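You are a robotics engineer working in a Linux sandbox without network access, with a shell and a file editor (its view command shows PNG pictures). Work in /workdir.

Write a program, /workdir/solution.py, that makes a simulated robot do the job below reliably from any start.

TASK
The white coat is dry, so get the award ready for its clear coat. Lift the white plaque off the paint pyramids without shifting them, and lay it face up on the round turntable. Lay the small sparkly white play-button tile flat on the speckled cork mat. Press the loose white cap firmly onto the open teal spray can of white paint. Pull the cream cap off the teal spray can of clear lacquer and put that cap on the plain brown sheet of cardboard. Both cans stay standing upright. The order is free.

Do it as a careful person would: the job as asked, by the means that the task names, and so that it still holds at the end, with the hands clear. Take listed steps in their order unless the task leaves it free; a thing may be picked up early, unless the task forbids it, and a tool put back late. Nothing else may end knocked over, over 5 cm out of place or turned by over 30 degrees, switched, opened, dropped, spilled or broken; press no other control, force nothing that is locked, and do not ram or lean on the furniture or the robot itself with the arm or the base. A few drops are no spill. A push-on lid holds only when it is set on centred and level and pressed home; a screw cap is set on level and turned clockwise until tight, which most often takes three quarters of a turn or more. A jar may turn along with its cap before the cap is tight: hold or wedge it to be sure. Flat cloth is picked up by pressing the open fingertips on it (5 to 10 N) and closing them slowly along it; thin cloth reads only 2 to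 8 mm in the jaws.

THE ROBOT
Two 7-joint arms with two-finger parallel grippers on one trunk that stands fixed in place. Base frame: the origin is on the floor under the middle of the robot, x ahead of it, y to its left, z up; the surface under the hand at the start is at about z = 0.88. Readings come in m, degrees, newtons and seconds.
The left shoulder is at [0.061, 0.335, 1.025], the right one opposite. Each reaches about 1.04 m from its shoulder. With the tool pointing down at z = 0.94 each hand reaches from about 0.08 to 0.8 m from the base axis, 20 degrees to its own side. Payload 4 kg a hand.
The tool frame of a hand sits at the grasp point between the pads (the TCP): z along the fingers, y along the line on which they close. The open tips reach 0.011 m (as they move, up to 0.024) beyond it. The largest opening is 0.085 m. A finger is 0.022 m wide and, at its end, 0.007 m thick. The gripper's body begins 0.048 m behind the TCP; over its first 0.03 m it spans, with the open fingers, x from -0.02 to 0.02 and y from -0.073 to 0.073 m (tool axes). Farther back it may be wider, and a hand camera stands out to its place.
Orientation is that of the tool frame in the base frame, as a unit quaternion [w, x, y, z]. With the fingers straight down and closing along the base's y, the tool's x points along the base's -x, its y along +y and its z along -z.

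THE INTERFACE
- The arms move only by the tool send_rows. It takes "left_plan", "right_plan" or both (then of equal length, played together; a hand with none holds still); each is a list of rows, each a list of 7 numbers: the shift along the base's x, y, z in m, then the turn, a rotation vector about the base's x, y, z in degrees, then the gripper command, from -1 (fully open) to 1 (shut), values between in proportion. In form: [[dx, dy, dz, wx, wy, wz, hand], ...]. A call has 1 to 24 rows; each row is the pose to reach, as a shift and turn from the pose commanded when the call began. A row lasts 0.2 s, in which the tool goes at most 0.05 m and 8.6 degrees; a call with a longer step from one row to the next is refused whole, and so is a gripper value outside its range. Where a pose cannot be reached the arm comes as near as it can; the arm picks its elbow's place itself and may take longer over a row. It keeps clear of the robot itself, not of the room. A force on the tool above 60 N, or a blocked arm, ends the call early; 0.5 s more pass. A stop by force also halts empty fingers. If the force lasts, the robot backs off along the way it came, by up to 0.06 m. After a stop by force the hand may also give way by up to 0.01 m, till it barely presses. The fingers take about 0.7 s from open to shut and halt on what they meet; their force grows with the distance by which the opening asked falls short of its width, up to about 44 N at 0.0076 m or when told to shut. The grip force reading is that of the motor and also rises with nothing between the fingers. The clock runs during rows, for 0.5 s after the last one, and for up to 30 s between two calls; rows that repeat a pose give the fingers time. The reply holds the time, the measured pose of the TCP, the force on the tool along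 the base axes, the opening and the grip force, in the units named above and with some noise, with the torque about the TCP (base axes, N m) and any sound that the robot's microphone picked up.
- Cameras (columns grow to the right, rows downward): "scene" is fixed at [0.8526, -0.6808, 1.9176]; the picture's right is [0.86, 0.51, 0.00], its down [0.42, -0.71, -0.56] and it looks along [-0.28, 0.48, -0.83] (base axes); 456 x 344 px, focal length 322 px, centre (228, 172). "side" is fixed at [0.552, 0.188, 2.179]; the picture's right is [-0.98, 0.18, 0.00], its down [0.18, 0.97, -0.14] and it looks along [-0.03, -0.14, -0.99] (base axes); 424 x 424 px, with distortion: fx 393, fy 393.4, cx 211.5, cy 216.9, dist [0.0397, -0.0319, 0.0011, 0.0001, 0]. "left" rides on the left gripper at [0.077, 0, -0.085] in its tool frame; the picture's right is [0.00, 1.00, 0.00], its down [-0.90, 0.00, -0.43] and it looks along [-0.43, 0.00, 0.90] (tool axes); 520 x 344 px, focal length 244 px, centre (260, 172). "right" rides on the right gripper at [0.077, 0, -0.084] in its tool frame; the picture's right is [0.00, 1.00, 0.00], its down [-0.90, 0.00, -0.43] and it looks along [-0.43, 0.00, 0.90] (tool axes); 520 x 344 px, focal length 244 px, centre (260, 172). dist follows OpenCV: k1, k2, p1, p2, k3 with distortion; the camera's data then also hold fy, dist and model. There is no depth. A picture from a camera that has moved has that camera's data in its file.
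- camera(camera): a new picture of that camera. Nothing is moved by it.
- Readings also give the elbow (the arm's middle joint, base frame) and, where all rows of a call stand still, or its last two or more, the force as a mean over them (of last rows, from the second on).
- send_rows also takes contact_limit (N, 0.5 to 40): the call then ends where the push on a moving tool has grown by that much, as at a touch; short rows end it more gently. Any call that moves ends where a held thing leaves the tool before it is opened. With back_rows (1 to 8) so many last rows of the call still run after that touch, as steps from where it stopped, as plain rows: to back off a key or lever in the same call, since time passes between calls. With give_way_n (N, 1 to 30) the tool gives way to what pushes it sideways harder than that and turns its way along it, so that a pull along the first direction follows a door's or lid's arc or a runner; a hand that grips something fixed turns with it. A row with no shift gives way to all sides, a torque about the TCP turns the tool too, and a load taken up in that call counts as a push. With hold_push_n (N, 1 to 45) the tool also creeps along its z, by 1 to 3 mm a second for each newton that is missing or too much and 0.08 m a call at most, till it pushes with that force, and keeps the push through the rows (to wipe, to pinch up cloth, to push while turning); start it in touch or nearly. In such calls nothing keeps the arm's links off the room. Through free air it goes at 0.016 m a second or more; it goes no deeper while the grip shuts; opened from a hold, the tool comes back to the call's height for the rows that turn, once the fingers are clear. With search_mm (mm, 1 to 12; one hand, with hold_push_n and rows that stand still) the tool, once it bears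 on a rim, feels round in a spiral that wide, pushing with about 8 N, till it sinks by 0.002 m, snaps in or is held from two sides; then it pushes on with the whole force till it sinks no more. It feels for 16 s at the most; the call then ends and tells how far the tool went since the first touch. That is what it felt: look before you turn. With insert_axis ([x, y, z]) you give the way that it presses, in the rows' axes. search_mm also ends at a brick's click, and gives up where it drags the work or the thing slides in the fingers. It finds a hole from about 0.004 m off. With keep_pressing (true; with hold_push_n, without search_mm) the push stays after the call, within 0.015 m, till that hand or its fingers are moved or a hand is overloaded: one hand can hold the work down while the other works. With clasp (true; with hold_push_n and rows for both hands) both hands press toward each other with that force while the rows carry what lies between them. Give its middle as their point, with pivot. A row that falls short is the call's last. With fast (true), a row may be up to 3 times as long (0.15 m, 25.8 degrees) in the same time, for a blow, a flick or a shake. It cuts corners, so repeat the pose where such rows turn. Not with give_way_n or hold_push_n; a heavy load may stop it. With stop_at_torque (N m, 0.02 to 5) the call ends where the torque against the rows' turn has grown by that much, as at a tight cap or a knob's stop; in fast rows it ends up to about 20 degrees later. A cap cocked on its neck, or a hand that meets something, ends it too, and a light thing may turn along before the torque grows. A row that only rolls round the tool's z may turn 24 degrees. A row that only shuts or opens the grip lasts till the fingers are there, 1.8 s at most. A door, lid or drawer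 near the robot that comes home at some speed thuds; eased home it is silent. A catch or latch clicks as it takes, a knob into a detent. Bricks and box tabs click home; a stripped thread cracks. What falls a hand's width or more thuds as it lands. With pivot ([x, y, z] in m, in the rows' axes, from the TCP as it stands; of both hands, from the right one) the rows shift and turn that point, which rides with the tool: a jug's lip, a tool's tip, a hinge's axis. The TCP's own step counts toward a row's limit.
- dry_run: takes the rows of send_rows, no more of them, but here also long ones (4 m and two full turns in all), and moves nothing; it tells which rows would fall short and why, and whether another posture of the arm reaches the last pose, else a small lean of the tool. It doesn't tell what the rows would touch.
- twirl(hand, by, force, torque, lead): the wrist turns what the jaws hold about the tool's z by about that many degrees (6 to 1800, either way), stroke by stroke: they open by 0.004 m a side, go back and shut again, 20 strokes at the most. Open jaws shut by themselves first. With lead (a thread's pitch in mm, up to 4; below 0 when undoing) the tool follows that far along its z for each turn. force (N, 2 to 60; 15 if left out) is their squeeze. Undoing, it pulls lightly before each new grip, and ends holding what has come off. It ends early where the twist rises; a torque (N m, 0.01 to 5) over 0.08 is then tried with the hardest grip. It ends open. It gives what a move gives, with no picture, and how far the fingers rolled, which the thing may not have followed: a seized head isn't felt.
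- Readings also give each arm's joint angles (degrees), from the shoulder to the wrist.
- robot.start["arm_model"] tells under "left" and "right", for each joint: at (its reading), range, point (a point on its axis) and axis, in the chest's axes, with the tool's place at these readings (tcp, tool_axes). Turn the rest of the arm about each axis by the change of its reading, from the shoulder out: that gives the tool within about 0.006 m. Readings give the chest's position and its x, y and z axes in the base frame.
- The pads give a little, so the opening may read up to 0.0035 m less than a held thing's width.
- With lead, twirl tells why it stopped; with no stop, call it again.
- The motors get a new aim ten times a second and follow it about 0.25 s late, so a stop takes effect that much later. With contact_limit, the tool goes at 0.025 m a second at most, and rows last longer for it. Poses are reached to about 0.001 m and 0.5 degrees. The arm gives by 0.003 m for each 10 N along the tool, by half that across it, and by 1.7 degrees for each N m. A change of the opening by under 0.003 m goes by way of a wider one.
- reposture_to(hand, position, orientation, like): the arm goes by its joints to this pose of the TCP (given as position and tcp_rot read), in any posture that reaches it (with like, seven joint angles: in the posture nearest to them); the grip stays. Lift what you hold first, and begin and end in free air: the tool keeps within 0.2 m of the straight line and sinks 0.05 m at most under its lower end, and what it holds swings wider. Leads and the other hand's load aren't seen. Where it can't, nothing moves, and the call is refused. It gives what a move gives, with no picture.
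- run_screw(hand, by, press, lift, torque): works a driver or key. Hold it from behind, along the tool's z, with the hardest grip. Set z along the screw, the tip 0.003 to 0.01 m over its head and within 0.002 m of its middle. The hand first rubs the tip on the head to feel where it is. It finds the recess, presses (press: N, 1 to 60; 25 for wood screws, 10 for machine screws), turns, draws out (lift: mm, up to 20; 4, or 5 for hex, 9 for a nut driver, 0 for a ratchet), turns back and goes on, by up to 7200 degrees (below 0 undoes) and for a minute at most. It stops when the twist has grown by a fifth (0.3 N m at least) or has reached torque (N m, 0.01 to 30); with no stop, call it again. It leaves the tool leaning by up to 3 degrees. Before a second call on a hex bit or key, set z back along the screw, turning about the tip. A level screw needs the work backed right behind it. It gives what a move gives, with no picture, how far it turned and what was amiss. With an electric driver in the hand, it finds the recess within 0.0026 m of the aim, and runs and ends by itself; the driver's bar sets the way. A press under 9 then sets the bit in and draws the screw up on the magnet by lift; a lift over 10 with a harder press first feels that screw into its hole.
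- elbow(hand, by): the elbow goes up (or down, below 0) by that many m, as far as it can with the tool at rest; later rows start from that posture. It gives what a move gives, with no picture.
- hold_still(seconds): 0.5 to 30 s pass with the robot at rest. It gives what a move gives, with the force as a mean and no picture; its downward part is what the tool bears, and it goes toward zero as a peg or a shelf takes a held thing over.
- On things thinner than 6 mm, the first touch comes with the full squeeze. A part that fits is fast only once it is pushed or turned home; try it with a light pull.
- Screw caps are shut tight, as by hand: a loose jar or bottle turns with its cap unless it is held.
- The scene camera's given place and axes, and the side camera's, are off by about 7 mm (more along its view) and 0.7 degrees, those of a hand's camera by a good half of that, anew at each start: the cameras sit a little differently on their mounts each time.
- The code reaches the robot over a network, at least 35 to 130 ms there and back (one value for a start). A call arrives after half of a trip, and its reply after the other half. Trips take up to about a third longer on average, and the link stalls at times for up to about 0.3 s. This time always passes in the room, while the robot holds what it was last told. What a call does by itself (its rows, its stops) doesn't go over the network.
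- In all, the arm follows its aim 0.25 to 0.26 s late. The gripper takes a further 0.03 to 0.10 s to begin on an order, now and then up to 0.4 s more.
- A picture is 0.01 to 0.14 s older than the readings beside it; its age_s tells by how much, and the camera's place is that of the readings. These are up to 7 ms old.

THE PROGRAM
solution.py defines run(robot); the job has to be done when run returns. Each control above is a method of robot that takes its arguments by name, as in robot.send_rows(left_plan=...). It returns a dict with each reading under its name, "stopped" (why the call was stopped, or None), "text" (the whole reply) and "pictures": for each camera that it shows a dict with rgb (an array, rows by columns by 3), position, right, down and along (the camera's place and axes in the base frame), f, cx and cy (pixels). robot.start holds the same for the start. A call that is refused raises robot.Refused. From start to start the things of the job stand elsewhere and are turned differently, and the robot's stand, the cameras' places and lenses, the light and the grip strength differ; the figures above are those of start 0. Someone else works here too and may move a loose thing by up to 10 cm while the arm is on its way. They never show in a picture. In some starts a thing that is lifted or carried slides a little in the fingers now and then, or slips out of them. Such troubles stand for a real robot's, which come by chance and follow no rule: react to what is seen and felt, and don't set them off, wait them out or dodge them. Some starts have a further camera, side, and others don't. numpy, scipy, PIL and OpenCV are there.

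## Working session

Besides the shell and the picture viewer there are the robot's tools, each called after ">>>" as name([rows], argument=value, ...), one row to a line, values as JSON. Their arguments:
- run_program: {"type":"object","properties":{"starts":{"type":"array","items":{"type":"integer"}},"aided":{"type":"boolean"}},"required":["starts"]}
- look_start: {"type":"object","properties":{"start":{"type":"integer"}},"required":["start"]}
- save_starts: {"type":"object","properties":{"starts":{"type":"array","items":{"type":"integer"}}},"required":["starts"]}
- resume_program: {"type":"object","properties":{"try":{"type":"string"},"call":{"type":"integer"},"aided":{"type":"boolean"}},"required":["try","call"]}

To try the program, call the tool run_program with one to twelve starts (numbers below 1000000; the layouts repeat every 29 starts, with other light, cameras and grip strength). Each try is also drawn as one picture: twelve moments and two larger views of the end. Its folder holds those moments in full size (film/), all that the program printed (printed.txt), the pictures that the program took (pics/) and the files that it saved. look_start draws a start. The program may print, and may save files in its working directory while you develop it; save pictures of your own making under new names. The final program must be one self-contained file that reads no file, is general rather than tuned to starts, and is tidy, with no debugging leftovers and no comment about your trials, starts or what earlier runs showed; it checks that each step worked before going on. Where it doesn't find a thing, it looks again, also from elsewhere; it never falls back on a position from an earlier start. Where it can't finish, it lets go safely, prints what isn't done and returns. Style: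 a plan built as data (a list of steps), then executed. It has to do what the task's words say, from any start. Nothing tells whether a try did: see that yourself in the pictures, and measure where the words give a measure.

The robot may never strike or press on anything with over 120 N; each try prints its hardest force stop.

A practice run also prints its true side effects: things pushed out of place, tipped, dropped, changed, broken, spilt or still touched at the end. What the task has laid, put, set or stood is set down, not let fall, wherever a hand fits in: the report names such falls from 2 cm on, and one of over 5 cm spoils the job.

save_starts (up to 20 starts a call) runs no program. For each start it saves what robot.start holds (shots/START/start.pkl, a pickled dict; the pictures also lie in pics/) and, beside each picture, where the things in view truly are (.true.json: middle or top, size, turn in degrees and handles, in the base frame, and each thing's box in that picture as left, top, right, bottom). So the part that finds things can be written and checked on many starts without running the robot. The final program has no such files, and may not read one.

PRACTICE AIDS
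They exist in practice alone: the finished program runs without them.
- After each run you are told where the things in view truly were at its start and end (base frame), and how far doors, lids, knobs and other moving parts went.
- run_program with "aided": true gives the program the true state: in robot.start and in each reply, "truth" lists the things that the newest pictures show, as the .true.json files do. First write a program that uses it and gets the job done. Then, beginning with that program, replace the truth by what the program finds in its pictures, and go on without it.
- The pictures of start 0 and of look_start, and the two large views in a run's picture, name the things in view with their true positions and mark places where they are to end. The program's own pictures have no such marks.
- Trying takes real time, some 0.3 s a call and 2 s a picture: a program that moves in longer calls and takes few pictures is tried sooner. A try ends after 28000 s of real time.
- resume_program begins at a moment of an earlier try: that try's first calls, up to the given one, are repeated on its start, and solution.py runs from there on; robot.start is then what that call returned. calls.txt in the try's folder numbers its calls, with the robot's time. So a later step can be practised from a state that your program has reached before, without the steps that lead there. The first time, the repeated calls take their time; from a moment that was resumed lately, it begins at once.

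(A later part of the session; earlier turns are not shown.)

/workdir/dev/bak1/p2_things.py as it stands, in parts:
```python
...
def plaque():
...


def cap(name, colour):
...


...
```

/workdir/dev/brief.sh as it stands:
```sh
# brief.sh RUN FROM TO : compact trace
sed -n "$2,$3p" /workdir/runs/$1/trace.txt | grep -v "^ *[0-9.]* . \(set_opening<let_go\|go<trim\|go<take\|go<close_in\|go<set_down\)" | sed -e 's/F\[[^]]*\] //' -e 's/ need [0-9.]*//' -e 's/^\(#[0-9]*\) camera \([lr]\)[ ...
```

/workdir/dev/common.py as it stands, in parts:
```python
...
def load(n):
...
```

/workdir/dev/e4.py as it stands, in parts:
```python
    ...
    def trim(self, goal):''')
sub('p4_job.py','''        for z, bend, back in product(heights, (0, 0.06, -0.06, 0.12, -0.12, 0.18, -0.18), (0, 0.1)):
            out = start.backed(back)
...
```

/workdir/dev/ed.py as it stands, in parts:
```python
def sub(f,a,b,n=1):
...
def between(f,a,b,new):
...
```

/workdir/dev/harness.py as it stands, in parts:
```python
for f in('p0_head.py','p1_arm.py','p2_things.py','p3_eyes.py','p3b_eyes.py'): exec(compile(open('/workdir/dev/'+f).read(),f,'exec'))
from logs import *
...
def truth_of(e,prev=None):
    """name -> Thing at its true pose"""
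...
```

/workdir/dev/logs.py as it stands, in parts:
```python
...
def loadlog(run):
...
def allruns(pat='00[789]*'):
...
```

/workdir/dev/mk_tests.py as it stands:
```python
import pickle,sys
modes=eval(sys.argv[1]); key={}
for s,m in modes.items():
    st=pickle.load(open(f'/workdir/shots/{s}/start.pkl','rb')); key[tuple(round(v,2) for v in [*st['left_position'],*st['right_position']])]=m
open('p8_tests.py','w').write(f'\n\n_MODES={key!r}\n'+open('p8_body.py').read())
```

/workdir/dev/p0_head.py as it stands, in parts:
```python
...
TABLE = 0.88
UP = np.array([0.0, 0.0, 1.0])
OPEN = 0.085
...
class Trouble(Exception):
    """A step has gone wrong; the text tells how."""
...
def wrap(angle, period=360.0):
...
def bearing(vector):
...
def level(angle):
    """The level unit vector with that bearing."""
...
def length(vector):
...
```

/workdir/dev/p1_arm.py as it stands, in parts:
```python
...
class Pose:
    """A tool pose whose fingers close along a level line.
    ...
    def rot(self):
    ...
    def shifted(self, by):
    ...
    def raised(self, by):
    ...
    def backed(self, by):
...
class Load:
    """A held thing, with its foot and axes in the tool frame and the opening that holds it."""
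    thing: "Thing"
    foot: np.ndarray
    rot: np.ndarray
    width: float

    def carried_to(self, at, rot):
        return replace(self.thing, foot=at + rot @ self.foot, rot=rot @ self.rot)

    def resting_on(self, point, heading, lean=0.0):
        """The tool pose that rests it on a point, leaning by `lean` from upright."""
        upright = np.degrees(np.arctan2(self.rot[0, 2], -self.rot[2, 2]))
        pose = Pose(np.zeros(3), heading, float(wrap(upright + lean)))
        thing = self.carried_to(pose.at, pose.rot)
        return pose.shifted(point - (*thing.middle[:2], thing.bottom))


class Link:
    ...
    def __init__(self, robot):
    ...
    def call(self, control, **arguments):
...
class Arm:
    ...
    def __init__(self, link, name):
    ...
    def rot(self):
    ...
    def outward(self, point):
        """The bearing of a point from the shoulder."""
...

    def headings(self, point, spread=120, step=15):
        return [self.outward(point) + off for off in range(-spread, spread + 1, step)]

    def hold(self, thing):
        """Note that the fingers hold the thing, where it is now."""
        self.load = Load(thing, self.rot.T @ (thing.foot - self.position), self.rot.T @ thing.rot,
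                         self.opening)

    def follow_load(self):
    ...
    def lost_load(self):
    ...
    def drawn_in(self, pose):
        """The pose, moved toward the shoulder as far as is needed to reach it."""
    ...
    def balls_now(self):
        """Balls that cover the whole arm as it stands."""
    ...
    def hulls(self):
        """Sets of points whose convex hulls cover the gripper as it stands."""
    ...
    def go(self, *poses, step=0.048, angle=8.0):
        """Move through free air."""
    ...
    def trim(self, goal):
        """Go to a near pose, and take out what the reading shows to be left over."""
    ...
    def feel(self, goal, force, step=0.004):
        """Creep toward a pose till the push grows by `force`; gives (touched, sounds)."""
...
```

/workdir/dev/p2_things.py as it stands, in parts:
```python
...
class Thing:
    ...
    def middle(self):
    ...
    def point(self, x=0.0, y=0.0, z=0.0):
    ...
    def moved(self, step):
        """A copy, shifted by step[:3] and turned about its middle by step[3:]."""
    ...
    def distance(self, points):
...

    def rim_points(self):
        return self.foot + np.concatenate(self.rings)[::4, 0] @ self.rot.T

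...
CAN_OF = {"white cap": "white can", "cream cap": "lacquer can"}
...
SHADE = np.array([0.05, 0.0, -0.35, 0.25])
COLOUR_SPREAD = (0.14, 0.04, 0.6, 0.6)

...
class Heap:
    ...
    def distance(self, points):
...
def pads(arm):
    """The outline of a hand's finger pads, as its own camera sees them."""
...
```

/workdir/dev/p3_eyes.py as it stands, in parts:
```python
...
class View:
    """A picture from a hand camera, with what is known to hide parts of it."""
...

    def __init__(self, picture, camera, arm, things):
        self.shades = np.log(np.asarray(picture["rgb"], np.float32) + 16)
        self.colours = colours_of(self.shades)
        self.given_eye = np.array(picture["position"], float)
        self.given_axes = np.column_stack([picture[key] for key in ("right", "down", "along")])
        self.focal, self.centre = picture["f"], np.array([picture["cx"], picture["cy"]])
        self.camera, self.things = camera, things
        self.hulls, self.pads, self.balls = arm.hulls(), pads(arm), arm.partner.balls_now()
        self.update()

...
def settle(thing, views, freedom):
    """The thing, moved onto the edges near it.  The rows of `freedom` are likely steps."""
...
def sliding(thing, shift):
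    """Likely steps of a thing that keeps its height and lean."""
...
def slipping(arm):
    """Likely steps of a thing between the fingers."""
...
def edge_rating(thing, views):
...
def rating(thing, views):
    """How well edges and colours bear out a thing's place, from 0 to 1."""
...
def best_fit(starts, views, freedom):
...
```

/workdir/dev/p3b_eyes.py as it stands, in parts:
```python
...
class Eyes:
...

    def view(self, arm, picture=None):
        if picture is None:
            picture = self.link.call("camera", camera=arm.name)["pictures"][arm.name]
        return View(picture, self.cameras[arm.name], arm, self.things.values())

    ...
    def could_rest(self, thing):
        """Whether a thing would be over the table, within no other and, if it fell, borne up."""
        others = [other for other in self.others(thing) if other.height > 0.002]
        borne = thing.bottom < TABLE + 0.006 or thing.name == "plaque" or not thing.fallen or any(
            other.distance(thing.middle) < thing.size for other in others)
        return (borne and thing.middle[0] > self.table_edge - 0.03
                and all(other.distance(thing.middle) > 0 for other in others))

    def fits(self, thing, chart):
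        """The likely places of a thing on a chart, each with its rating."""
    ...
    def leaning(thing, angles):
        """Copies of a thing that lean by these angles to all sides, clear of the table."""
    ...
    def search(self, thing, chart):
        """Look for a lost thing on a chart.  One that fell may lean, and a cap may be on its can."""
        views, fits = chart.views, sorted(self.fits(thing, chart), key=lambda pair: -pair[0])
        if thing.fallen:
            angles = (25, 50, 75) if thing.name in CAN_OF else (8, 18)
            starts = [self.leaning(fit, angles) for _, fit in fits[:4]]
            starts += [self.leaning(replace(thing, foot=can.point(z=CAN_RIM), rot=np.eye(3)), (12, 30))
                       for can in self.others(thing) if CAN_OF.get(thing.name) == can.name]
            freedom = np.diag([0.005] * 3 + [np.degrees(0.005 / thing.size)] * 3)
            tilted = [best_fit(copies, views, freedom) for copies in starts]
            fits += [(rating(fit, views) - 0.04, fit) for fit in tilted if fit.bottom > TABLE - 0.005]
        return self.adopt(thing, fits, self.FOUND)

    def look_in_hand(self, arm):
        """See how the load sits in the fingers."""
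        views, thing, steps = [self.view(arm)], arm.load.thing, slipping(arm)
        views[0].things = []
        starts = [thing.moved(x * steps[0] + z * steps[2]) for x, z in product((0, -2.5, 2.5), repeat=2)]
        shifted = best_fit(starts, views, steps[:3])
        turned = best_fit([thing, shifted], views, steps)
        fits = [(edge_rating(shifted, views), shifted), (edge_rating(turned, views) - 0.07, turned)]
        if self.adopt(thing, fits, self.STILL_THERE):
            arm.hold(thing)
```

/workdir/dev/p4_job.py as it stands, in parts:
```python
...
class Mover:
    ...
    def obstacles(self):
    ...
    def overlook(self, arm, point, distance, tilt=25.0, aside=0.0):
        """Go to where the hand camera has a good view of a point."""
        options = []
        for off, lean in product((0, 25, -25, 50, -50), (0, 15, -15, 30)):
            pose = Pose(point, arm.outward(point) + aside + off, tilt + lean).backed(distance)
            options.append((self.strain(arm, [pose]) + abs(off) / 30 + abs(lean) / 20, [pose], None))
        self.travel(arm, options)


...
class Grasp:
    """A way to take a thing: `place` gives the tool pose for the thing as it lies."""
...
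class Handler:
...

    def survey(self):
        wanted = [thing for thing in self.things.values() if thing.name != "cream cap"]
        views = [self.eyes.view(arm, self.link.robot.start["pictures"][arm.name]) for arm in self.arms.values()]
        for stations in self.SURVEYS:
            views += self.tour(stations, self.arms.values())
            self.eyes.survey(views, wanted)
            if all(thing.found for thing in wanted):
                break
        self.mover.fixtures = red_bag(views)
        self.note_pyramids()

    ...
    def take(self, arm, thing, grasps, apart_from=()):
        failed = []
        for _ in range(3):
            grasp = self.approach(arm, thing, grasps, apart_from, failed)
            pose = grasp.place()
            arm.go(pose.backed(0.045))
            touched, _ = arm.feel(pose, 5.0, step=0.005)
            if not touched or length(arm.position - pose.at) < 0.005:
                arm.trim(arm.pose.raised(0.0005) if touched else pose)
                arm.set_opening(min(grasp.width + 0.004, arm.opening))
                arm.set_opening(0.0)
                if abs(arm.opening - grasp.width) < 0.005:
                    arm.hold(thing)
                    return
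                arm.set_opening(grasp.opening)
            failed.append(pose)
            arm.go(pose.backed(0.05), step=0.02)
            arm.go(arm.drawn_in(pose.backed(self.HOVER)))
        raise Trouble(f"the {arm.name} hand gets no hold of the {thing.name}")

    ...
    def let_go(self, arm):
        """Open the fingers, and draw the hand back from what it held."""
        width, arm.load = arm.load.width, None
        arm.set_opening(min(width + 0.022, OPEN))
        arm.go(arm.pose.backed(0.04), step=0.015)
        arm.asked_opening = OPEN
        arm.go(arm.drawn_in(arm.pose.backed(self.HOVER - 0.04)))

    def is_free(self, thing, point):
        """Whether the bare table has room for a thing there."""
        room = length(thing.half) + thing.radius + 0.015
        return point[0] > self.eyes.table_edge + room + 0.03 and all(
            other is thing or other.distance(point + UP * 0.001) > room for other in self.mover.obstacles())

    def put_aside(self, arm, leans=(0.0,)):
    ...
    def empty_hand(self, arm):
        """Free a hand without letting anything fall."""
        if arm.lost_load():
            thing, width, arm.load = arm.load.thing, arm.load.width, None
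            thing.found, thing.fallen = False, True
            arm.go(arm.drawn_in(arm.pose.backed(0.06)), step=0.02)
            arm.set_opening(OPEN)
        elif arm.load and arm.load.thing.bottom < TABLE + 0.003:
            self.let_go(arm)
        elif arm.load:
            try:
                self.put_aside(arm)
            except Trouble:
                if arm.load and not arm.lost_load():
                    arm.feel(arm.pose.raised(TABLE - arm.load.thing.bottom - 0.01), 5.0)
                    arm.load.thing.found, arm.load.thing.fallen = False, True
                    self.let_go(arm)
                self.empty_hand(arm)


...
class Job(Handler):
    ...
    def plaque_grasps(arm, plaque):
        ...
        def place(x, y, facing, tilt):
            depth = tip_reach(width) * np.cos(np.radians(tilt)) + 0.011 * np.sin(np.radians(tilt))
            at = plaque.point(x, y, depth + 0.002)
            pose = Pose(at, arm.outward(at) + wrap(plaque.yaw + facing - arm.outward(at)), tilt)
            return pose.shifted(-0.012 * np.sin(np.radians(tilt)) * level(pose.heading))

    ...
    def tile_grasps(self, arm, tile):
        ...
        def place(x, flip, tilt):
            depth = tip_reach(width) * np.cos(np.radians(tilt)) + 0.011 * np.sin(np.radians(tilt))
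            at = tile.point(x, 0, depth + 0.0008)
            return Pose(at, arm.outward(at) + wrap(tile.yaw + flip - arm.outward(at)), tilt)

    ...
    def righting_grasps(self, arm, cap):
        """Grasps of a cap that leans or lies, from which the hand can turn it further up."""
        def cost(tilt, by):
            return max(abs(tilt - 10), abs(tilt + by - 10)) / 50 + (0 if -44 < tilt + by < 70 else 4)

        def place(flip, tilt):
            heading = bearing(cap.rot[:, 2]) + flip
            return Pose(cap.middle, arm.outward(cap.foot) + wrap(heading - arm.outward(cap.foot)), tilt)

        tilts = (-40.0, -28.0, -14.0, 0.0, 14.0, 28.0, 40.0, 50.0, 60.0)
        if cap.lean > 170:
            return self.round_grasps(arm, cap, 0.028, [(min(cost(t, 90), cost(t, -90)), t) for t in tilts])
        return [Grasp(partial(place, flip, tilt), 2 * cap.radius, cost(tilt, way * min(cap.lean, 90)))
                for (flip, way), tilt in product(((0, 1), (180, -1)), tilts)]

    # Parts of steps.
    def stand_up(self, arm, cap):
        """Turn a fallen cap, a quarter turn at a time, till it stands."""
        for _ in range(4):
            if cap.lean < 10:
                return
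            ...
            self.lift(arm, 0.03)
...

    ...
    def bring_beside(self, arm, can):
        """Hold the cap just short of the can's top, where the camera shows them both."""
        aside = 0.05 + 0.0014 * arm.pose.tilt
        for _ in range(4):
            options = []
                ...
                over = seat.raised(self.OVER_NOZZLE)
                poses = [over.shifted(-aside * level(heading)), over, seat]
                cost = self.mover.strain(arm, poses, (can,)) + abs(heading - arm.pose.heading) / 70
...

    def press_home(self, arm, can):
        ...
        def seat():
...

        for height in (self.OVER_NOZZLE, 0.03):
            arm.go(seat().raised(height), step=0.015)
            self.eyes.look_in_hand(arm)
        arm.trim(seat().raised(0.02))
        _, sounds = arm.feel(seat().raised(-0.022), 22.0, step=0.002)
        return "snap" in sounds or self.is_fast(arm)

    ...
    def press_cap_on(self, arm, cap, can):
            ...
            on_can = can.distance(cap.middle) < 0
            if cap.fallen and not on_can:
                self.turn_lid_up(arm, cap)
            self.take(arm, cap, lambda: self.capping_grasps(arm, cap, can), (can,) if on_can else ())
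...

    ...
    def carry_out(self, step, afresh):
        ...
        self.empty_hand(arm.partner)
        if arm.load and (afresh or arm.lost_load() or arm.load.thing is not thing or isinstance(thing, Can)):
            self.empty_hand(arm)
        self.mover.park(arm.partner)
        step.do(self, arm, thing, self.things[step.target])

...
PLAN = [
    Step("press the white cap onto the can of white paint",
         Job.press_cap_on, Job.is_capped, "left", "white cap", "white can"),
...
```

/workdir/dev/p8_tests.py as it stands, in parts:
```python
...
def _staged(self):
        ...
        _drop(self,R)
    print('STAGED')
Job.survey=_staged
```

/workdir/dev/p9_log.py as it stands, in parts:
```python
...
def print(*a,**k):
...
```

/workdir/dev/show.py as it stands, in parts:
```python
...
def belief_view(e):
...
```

View /workdir/dev/m.png

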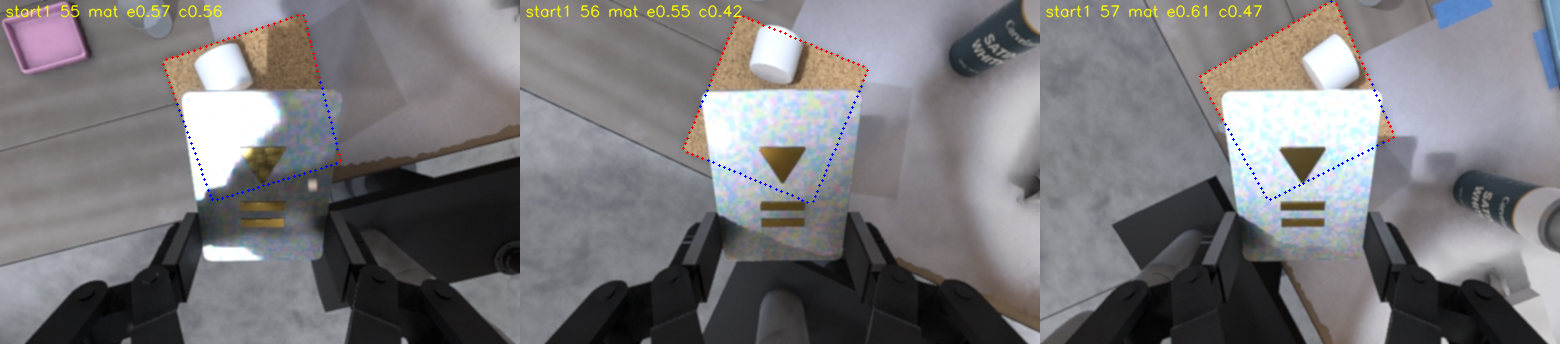

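```bash
cd /workdir/dev; cat > e5.py <<'EOF'
from ed import *
sub('p2_things.py','COLOUR_SPREAD = (0.14, 0.04, 0.6, 0.6)','COLOUR_SPREAD = (0.15, 0.04, 0.7, 0.9)')
# the load hides part of the picture
sub('p3_eyes.py','''    def __init__(self, picture, camera, arm, things):''','''    def __init__(self, picture, camera, arm, things, hiding=()):''')
sub('p3_eyes.py','''        self.hulls, self.pads, self.balls = arm.hulls(), pads(arm), arm.partner.balls_now()
''','''        self.hulls = arm.hulls() + [thing.rim_points() for thing in hiding]
        self.pads, self.balls = pads(arm), arm.partner.balls_now()
''')
sub('p2_things.py','''    def rim_points(self):
        return self.foot + np.concatenate(self.rings)[::4, 0] @ self.rot.T''','''    def rim_points(self):
        return self.foot + np.concatenate(self.rings)[::2, 0] @ self.rot.T''')
between('p3b_eyes.py','    def view(self','    def survey','''    def picture(self, arm):
        return self.link.call("camera", camera=arm.name)["pictures"][arm.name]

    def view(self, arm, picture=None):
        """A view of the table, past whatever the hand holds."""
        return View(picture or self.picture(arm), self.cameras[arm.name], arm, self.things.values(),
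                    [arm.load.thing] if arm.load else [])

''')
sub('p3b_eyes.py','''        views, thing, steps = [self.view(arm)], arm.load.thing, slipping(arm)
        views[0].things = []
''','''        views = [View(self.picture(arm), self.cameras[arm.name], arm, [])]
        thing, steps = arm.load.thing, slipping(arm)
''')
sub('p3b_eyes.py','''        return (borne and thing.middle[0] > self.table_edge - 0.03
                and all(other.distance(thing.middle) > 0 for other in others))''','''        points = np.vstack([thing.middle, thing.rim_points()])
        return (borne and thing.middle[0] > self.table_edge - 0.03
                and all(other.distance(points).min() > -0.007 for other in others))''')
sub('p3b_eyes.py','''        views, fits = chart.views, sorted(self.fits(thing, chart), key=lambda pair: -pair[0])
        if thing.fallen:
            angles = (25, 50, 75) if thing.name in CAN_OF else (8, 18)
            starts = [self.leaning(fit, angles) for _, fit in fits[:4]]
''','''        views, fits = chart.views, sorted(self.fits(thing, chart), key=lambda pair: -pair[0])
        if thing.fallen:
            angles = (25, 50, 75) if thing.name in CAN_OF else (8, 18)
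            starts = [[fit, *self.leaning(fit, angles)] for _, fit in fits[:4]]
''')
sub('p3b_eyes.py','''            fits += [(rating(fit, views) - 0.04, fit) for fit in tilted if fit.bottom > TABLE - 0.005]
''','''            fits += [(rating(fit, views) - 0.04, fit) for fit in tilted
                     if fit.bottom > TABLE - 0.005 and (fit.bottom > TABLE + 0.1 or self.could_rest(fit))]
        else:
            unmoved = settle(thing, views, sliding(thing, 0.003))
            fits.append((rating(unmoved, views), unmoved))
''')
sub('p4_job.py','''            pose = Pose(point, arm.outward(point) + aside + off, tilt + lean).backed(distance)
''','''            pose = Pose(point, arm.outward(point) + aside + off, tilt + lean).backed(distance)
            pose = pose.shifted(-0.06 * pose.rot[:, 0]) if arm.load else pose
''')
sub('p4_job.py','''        arm.go(arm.pose.backed(0.04), step=0.015)
        arm.asked_opening = OPEN
        arm.go(arm.drawn_in(arm.pose.backed(self.HOVER - 0.04)))
''','''        arm.go(arm.pose.backed(0.04), step=0.015)
        arm.asked_opening = OPEN
        self.withdraw(arm, self.HOVER - 0.04)

    @staticmethod
    def withdraw(arm, by):
        """Draw an empty hand back, or up if its fingers point toward the robot."""
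        pose = arm.pose.backed(by) if arm.pose.tilt > -10 else replace(arm.pose.raised(by), tilt=-10.0)
        arm.go(arm.drawn_in(pose), step=0.03)
''')
sub('p4_job.py','''            arm.go(pose.backed(0.05), step=0.02)
            arm.go(arm.drawn_in(pose.backed(self.HOVER)))
''','''            arm.go(pose.backed(0.05), step=0.02)
            self.withdraw(arm, self.HOVER - 0.05)
''')
sub('p4_job.py','''            thing, width, arm.load = arm.load.thing, arm.load.width, None
            thing.found, thing.fallen = False, True
            arm.go(arm.drawn_in(arm.pose.backed(0.06)), step=0.02)
''','''            thing, arm.load = arm.load.thing, None
            thing.found, thing.fallen = False, True
            self.withdraw(arm, 0.06)
''')
sub('p4_job.py','''        def place(flip, tilt):
            heading = bearing(cap.rot[:, 2]) + flip
            return Pose(cap.middle, arm.outward(cap.foot) + wrap(heading - arm.outward(cap.foot)), tilt)
''','''        def place(flip, tilt, along):
            at = cap.middle + along * cap.rot[:, 2]
            return Pose(at, arm.nearest_heading(bearing(cap.rot[:, 2]) + flip, at), tilt)
''')
sub('p4_job.py','''        return [Grasp(partial(place, flip, tilt), 2 * cap.radius, cost(tilt, way * min(cap.lean, 90)))
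                for (flip, way), tilt in product(((0, 1), (180, -1)), tilts)]
''','''        return [Grasp(partial(place, flip, tilt, along), 2 * cap.radius,
                      cost(tilt, way * min(cap.lean, 90)) + 40 * abs(along))
                for (flip, way), tilt, along in product(((0, 1), (180, -1)), tilts, (0, 0.015, -0.015))]
''')
sub('p4_job.py','''Pose(at, arm.outward(at) + wrap(plaque.yaw + facing - arm.outward(at)), tilt)''','''Pose(at, arm.nearest_heading(plaque.yaw + facing, at), tilt)''')
sub('p4_job.py','''Pose(at, arm.outward(at) + wrap(tile.yaw + flip - arm.outward(at)), tilt)''','''Pose(at, arm.nearest_heading(tile.yaw + flip, at), tilt)''')
sub('p1_arm.py','''    def headings(self''','''    def nearest_heading(self, heading, point):
        """That heading, less the whole turns that the wrist would not make at a point."""
        return self.outward(point) + wrap(heading - self.outward(point))

    def headings(self''')
sub('p4_job.py','''        aside = 0.05 + 0.0014 * arm.pose.tilt
        for _ in range(4):''','''        for _ in range(4):''')
sub('p4_job.py','''                poses = [over.shifted(-aside * level(heading)), over, seat]''','''                poses = [over.shifted(-(0.05 + 0.0014 * max(seat.tilt, 0)) * level(heading)), over, seat]''')
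sub('p4_job.py','''        for height in (self.OVER_NOZZLE, 0.03):
            arm.go(seat().raised(height), step=0.015)
            self.eyes.look_in_hand(arm)
        arm.trim(seat().raised(0.02))
''','''        arm.go(seat().raised(self.OVER_NOZZLE), step=0.015)
        for height in (0.03, 0.02):
            self.eyes.look_in_hand(arm)
            touched, _ = arm.feel(seat().raised(height), 4.0)
            if touched:
                return False
        arm.trim(seat().raised(0.02))
''')
sub('p4_job.py','''            if cap.fallen and not on_can:
''','''            if (cap.fallen or cap.lean > 10) and not on_can:
''')
EOF
python3 e5.py; sed -i 's/View(e\[.pic.\],cams\[e\[.cam.\]\],arm,blockers if isinstance(blockers,list) else list(blockers))/View(e["pic"],cams[e["cam"]],arm,blockers if isinstance(blockers,list) else list(blockers))/' harness.py; cat > t12.py <<'EOF'
from show import *
cv2.setNumThreads(1)
out=[]
for r in allruns(sys.argv[1]):
    L=loadlog(r)
    for i,e in enumerate(L):
        n=e['tag']
        if 'belief' not in e or 'in_hand' not in e['who'] or n not in('white cap','cream cap'): continue
        T=truth_of(e)
        if n not in T: continue
        v,TH=belief_view(e); v.things=[]; t=TH[n]; steps=slipping(v.arm); views=[v]
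        starts=[t.moved(x*steps[0]+z*steps[2]) for x,z in product((0,-2.5,2.5),repeat=2)]
        sh=best_fit(starts,views,steps[:3]); tu=best_fit([t,sh],views,steps)
        t3=best_fit([t,sh,sh.moved(2*steps[4]),sh.moved(-2*steps[4])],views,steps)
        true=T[n].tilt; true=min(true,180-true); f=lambda x:min(x.lean,180-x.lean)
        out.append((r[2:],i,true,f(sh),f(tu),f(t3),edge_rating(sh,views),edge_rating(tu,views),edge_rating(t3,views)))
        o=out[-1]
        if abs(true-o[3])>3.5 or o[8]-o[6]>0.03 or abs(true-o[5])>4: print('%s %d true %d | lean sh %.0f tu %.0f t3 %.0f | %.2f %.2f %.2f'%o,flush=True)
print(len(out))
EOF
export OMP_NUM_THREADS=1 OPENBLAS_NUM_THREADS=1; python3 t12.py '011*' & python3 t12.py '010*' > /tmp/o2; wait; cat /tmp/o2
```

```text
1_start0 14 true 0 | lean sh 0 tu 5 t3 15 | 0.32 0.36 0.39
1_start0 15 true 63 | lean sh 90 tu 83 t3 79 | 0.36 0.40 0.41
1_start0 32 true 88 | lean sh 90 tu 88 t3 88 | 0.57 0.68 0.68
1_start0 37 true 89 | lean sh 90 tu 89 t3 89 | 0.54 0.58 0.58
1_start0 51 true 4 | lean sh 0 tu 4 t3 4 | 0.49 0.59 0.59
1_start0 71 true 0 | lean sh 0 tu 4 t3 4 | 0.51 0.55 0.55
1_start0 72 true 0 | lean sh 0 tu 0 t3 17 | 0.55 0.55 0.60
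1_start1 15 true 90 | lean sh 90 tu 90 t3 84 | 0.45 0.45 0.46
1_start11 17 true 0 | lean sh 0 tu 2 t3 7 | 0.55 0.54 0.56
1_start13 20 true 13 | lean sh 0 tu 7 t3 12 | 0.52 0.57 0.58
1_start13 25 true 13 | lean sh 0 tu 8 t3 8 | 0.54 0.60 0.60
1_start13 30 true 13 | lean sh 0 tu 8 t3 11 | 0.54 0.58 0.60
1_start13 35 true 13 | lean sh 0 tu 7 t3 8 | 0.54 0.59 0.60
1_start13 40 true 17 | lean sh 1 tu 8 t3 9 | 0.49 0.55 0.55
1_start13 42 true 17 | lean sh 0 tu 8 t3 8 | 0.50 0.58 0.58
1_start13 43 true 13 | lean sh 0 tu 2 t3 2 | 0.56 0.57 0.57
1_start13 44 true 10 | lean sh 2 tu 0 t3 0 | 0.51 0.52 0.52
1_start13 45 true 12 | lean sh 0 tu 2 t3 2 | 0.60 0.61 0.61
1_start13 72 true 0 | lean sh 0 tu 2 t3 5 | 0.51 0.51 0.52
1_start20 43 true 90 | lean sh 90 tu 89 t3 89 | 0.49 0.52 0.52
1_start21 25 true 90 | lean sh 90 tu 89 t3 84 | 0.54 0.56 0.57
1_start21 30 true 1 | lean sh 0 tu 1 t3 1 | 0.48 0.53 0.53
64
0_start1 15 true 90 | lean sh 90 tu 85 t3 84 | 0.46 0.46 0.48
0_start1 25 true 0 | lean sh 0 tu 4 t3 4 | 0.55 0.55 0.55
0_start11 17 true 0 | lean sh 0 tu 3 t3 6 | 0.56 0.55 0.55
0_start12 20 true 0 | lean sh 0 tu 11 t3 12 | 0.46 0.52 0.54
0_start12 21 true 4 | lean sh 0 tu 2 t3 2 | 0.50 0.50 0.50
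0_start12 23 true 4 | lean sh 0 tu 12 t3 12 | 0.48 0.53 0.53
0_start12 24 true 4 | lean sh 0 tu 13 t3 13 | 0.43 0.52 0.52
0_start13 15 true 84 | lean sh 90 tu 89 t3 89 | 0.62 0.62 0.62
0_start13 61 true 0 | lean sh 0 tu 2 t3 5 | 0.55 0.54 0.55
0_start2 46 true 0 | lean sh 0 tu 2 t3 4 | 0.57 0.60 0.62
0_start3 22 true 0 | lean sh 2 tu 1 t3 1 | 0.50 0.59 0.60
0_start7 43 true 0 | lean sh 0 tu 3 t3 3 | 0.49 0.53 0.53
82
```

```bash
cd /workdir/dev; sh brief.sh 011_start0 26 62 200; python3 show.py 3 011_start0:13,14,15 >/dev/null
```

```text
  51.6 R go<travel<park<_staged n7 p[0.2987, -0.5994, 1.2111] h-45 t15 op0.0851 J[-12, -5, 32, 82, 3, 87, 0]  
  56.8 L go<travel<choose<approach n20 p[0.409, 0.2704, 0.9723] h-64 t50 op0.085 J[1, 18, 42, 131, -64, 73, 146]  
#12 l look white cap
   = look OK [0.65] moved 0.8 white cap mid [0.4409, 0.2013, 0.9054] yaw 0 lean 0.0 err 0.9,1.3,0.4 truetilt 0
#13 l look white cap
   = look OK [0.67] moved 0.4 white cap mid [0.4407, 0.201, 0.9054] yaw 0 lean 0.0 err 0.7,1.0,0.4 truetilt 0
  62.2 L feel<take<_staged n9 p[0.4408, 0.2017, 0.9074] h-64 t50 op0.085 J[8, 28, 34, 135, -83, 66, 156]  
  64.3 L set_opening<take<_staged n2 p[0.4409, 0.2019, 0.9078] h-64 t50 op0.0693 J[8, 28, 34, 135, -83, 66, 156]  
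  65.7 L set_opening<take<_staged n2 p[0.4409, 0.202, 0.9079] h-64 t50 op0.0637 J[8, 28, 34, 135, -83, 66, 156]  
  67.2 L go<lift<_staged n4 p[0.4405, 0.2011, 0.9379] h-64 t50 op0.0631 J[11, 23, 36, 133, -79, 65, 148]  
#14 l look_in_hand white cap
   = look_in_hand FAIL [0.32 0.29] moved 0.0 white cap mid [0.4403, 0.2001, 0.9354] yaw -0 lean 0.0 err 0.3,-1.9,30.4 truetilt 0
  73.2 L go<travel<carry<put_aside n18 p[0.4924, 0.2475, 0.9431] h-49 t-40 op0.0631 J[44, 56, 52, 64, -11, 102, 51]  
#15 l look_in_hand white cap [white cap [0.44, 0.202, 0.905]->[0.471, 0.273, 0.935] yaw -102.0 tilt 63]
   = look_in_hand OK [0.36 0.33] moved 15.3 white cap mid [0.4885, 0.2529, 0.9569] yaw 40 lean 90.0 err 17.5,-20.1,21.9 truetilt 63
  77.0 L feel<set_down<put_aside<_staged n14 p[0.4942, 0.2429, 0.9099] h-50 t-40 op0.0631 J[45, 59, 51, 65, -12, 99, 50]  stopped in row 4 (left hand): the force on the tool changed by as much as was 
  79.5 L go<let_go<set_down<put_aside n3 p[0.5098, 0.2235, 0.941] h-50 t-40 op0.0854 J[43, 59, 51, 57, -12, 106, 49]  
  80.5 L go<let_go<set_down<put_aside n2 p[0.4976, 0.2043, 0.9865] h-50 t-40 op0.0854 J[44, 55, 51, 53, -11, 112, 48]  
#16 l look white cap [white cap [0.471, 0.273, 0.935]->[0.474, 0.267, 0.912] yaw -139.0 tilt 90]
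   = look FAIL [0.17] moved 0.0 white cap mid [0.4903, 0.2482, 0.9127] yaw 41 lean 90.3 err 16.3,-18.8,0.7 truetilt 90
  85.8 L go<travel<overlook<find n13 p[0.4405, 0.3078, 1.1702] h-52 t15 op0.0854 J[46, 2, 57, 84, -15, 87, 62]  
#17 l find white cap
  88.3 L go<travel<overlook<find n7 p[0.3654, 0.2728, 1.1512] h-11 t25 op0.0854 J[24, -19, 8, 107, 5, 66, -5]  
#18 l find white cap
  91.5 L go<travel<overlook<find n7 p[0.4215, 0.2129, 1.1686] h29 t15 op0.0854 J[21, 2, -7, 83, 13, 85, -57]  
#19 l find white cap
   = search OK [0.71 0.27 0.25] moved 25.4 white cap mid [0.4745, 0.268, 0.9127] yaw 41 lean 90.3 err 0.5,1.0,0.7 truetilt 90
>> STAGED
  96.5 L go<travel<overlook<find n10 p[0.423, 0.3285, 1.1696] h-49 t15 op0.0854 J[5, 0, 16, 86, -13, 86, 60]  
#20 l find white cap
  98.9 L go<travel<overlook<find n7 p[0.3479, 0.2904, 1.1525] h-9 t25 op0.0854 J[3, -21, -1, 108, -2, 67, 4]  
```

View /workdir/dev/m.png

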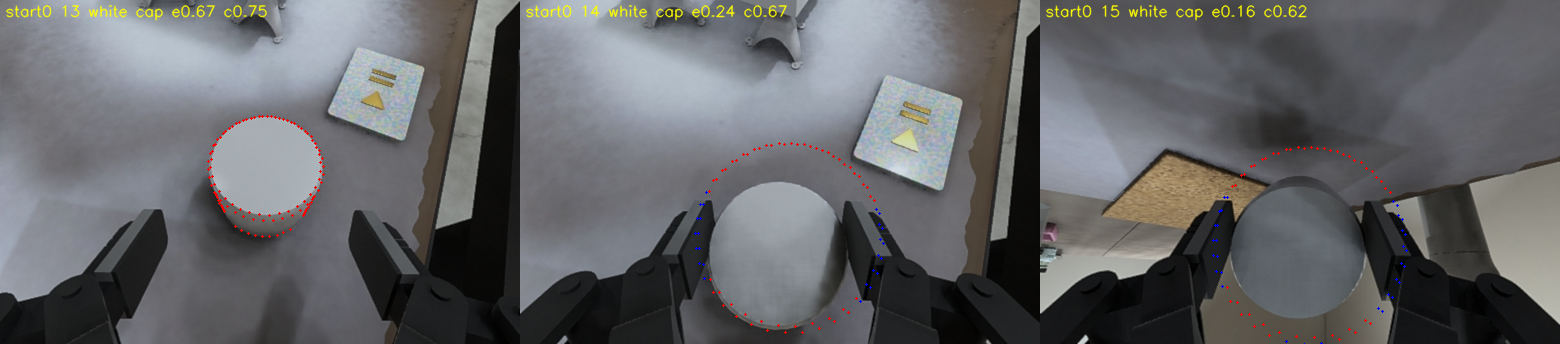

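```bash
cd /workdir/dev; cat > e6.py <<'EOF'
from ed import *
sub('p1_arm.py','''    width: float

    def carried_to''','''    width: float
    first_foot: np.ndarray

    @property
    def loose(self):
        return length(self.foot - self.first_foot) > 0.016

    def carried_to''')
sub('p1_arm.py','''        self.load = Load(thing, self.rot.T @ (thing.foot - self.position), self.rot.T @ thing.rot,
                         self.opening)
''','''        foot = self.rot.T @ (thing.foot - self.position)
        self.load = Load(thing, foot, self.rot.T @ thing.rot, self.opening,
                         self.load.first_foot if self.load else foot)
''')
sub('p3b_eyes.py','''        thing, steps = arm.load.thing, slipping(arm)
''','''        thing, steps, was_loose = arm.load.thing, slipping(arm), arm.load.loose
''')
sub('p3b_eyes.py','''        shifted = best_fit(starts, views, steps[:3])
''','''        starts += [replace(thing, foot=thing.foot - UP * drop) for drop in (0.014, 0.021, 0.028)
                   if drop < thing.height]
        shifted = best_fit(starts, views, steps[:3])
''')
sub('p3b_eyes.py','''            arm.hold(thing)''','''            arm.hold(thing)
        if arm.load.loose and not was_loose:
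            raise Trouble(f"the {thing.name} has slid far in the fingers")''')
sub('p4_job.py','''        if arm.load and (afresh or arm.lost_load() or arm.load.thing is not thing or isinstance(thing, Can)):
            self.empty_hand(arm)
''','''        held_well = arm.load and arm.load.thing is thing and not (arm.load.loose or arm.lost_load())
        if afresh or not held_well or isinstance(thing, Can):
            self.empty_hand(arm)
''')
sub('p8_body.py','''    print('STAGED')''','''    if mode=='moved':
        dice=np.random.default_rng(int(here.sum()*1e4))
        def shift(t):
            for _ in range(50):
                d=dice.uniform(0.07,0.1)*level(dice.uniform(0,360))
                if all(o is t or o.height<0.01 or o.distance(t.middle+d)>0.04+t.radius for o in self.mover.obstacles() if o.name!='pyramids' or t.name!='plaque') if not isinstance(t,Heap) else 0: break
            t.foot=t.foot+d; print('SHIFT',t.name,d.round(3))
        self.mover.fixtures=[f for f in self.mover.fixtures if not isinstance(f,Heap)]
        for n in('white can','mat','turntable','cardboard','lacquer can','tile','white cap'): shift(T[n])
    print('STAGED')''')
EOF
python3 e6.py; python3 mk_tests.py "{1:'upside',11:'cream_half',13:'upside',22:'moved',24:'moved',25:'moved'}"; sh build.sh p8_tests.py p9_log.py
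cat > t13.py <<'EOF'
from show import *
L=loadlog('011_start0')
for i in (14,15):
    v,TH=belief_view(L[i]); v.things=[]; thing=TH['white cap']; steps=slipping(v.arm); views=[v]
    starts = [thing.moved(x * steps[0] + z * steps[2]) for x, z in product((0, -2.5, 2.5), repeat=2)]
    starts += [replace(thing, foot=thing.foot - UP * drop) for drop in (0.014, 0.021, 0.028)]
    s=best_fit(starts,views,steps[:3]); print(s.middle,edge_rating(s,views))
EOF
python3 t13.py;  python3 t10.py 011_start1:36,37,38
```

```text
1845 ../solution.py
[0.4413 0.2023 0.9046] 0.6153621855197826
[0.4885 0.2529 0.9569] 0.3630062615492268
   0.49 [0.431 0.39  0.913] lean 90 to 72 bottom 0.881
   0.33 [0.43  0.386 0.913] lean 90 to -96 bottom 0.881
   0.27 [0.379 0.174 0.913] lean 90 to 7 bottom 0.881
   0.25 [0.319 0.177 0.913] lean 90 to 0 bottom 0.881
011_start1 white cap 3 s [([0.433, 0.394, 0.917], 104)]
```

```bash
cd /workdir/dev; ls; wc -l p*.py; ls /workdir/runs | tail -20
```

```text
all.txt
bak1
bak2
brief.sh
build.sh
cal.pkl
cal_007_start0.pkl
cal_007_start12.pkl
cal_007_start7.pkl
cal_007_start9.pkl
cal_008_start14.pkl
cal_008_start15.pkl
cal_008_start17.pkl
cal_008_start23.pkl
cal_008_start26.pkl
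cal_008_start28.pkl
cal_008_start3.pkl
cal_008_start36.pkl
cal_008_start41.pkl
cal_008_start8.pkl
cal_009_start0.pkl
cal_009_start15.pkl
cal_009_start17.pkl
cal_009_start26.pkl
cal_009_start3.pkl
cal_009_start41.pkl
cal_009_start8.pkl
cal_009_start9.pkl
common.py
e1.py
e2.py
e3.py
e4.py
e5.py
e6.py
ed.py
fingers.pkl
harness.py
lib0.py
logs.py
m.png
m1.py
m2.png
m2.py
m3.py
m4.py
m5.py
m6.py
m7.py
m8.py
m9.py
m_scene_0.png
m_scene_12.png
m_scene_24.png
mk_tests.py
mont.py
o.txt
o1.txt
o2.txt
old_p1_arm.py
old_p2_things.py
old_p4_job.py
p0_head.py
p1_arm.py
p2_things.py
p3_eyes.py
p3_truth.py
p3b_eyes.py
p4_job.py
p8_body.py
p8_tests.py
p9_log.py
s3.py
scores.py
show.py
t1.py
t10.py
t11.py
t12.py
t13.py
t2.py
t3.py
t4.py
t5.py
t6.py
t7.py
t8.py
t9.py
v1.py
   54 p0_head.py
  275 p1_arm.py
  203 p2_things.py
  312 p3_eyes.py
   32 p3_truth.py
  154 p3b_eyes.py
  724 p4_job.py
   48 p8_body.py
   51 p8_tests.py
   72 p9_log.py
 1925 total
009_start8
009_start9
010_start0
010_start1
010_start10
010_start11
010_start12
010_start13
010_start2
010_start3
010_start4
010_start5
010_start6
010_start7
011_start0
011_start1
011_start11
011_start13
011_start20
011_start21
```

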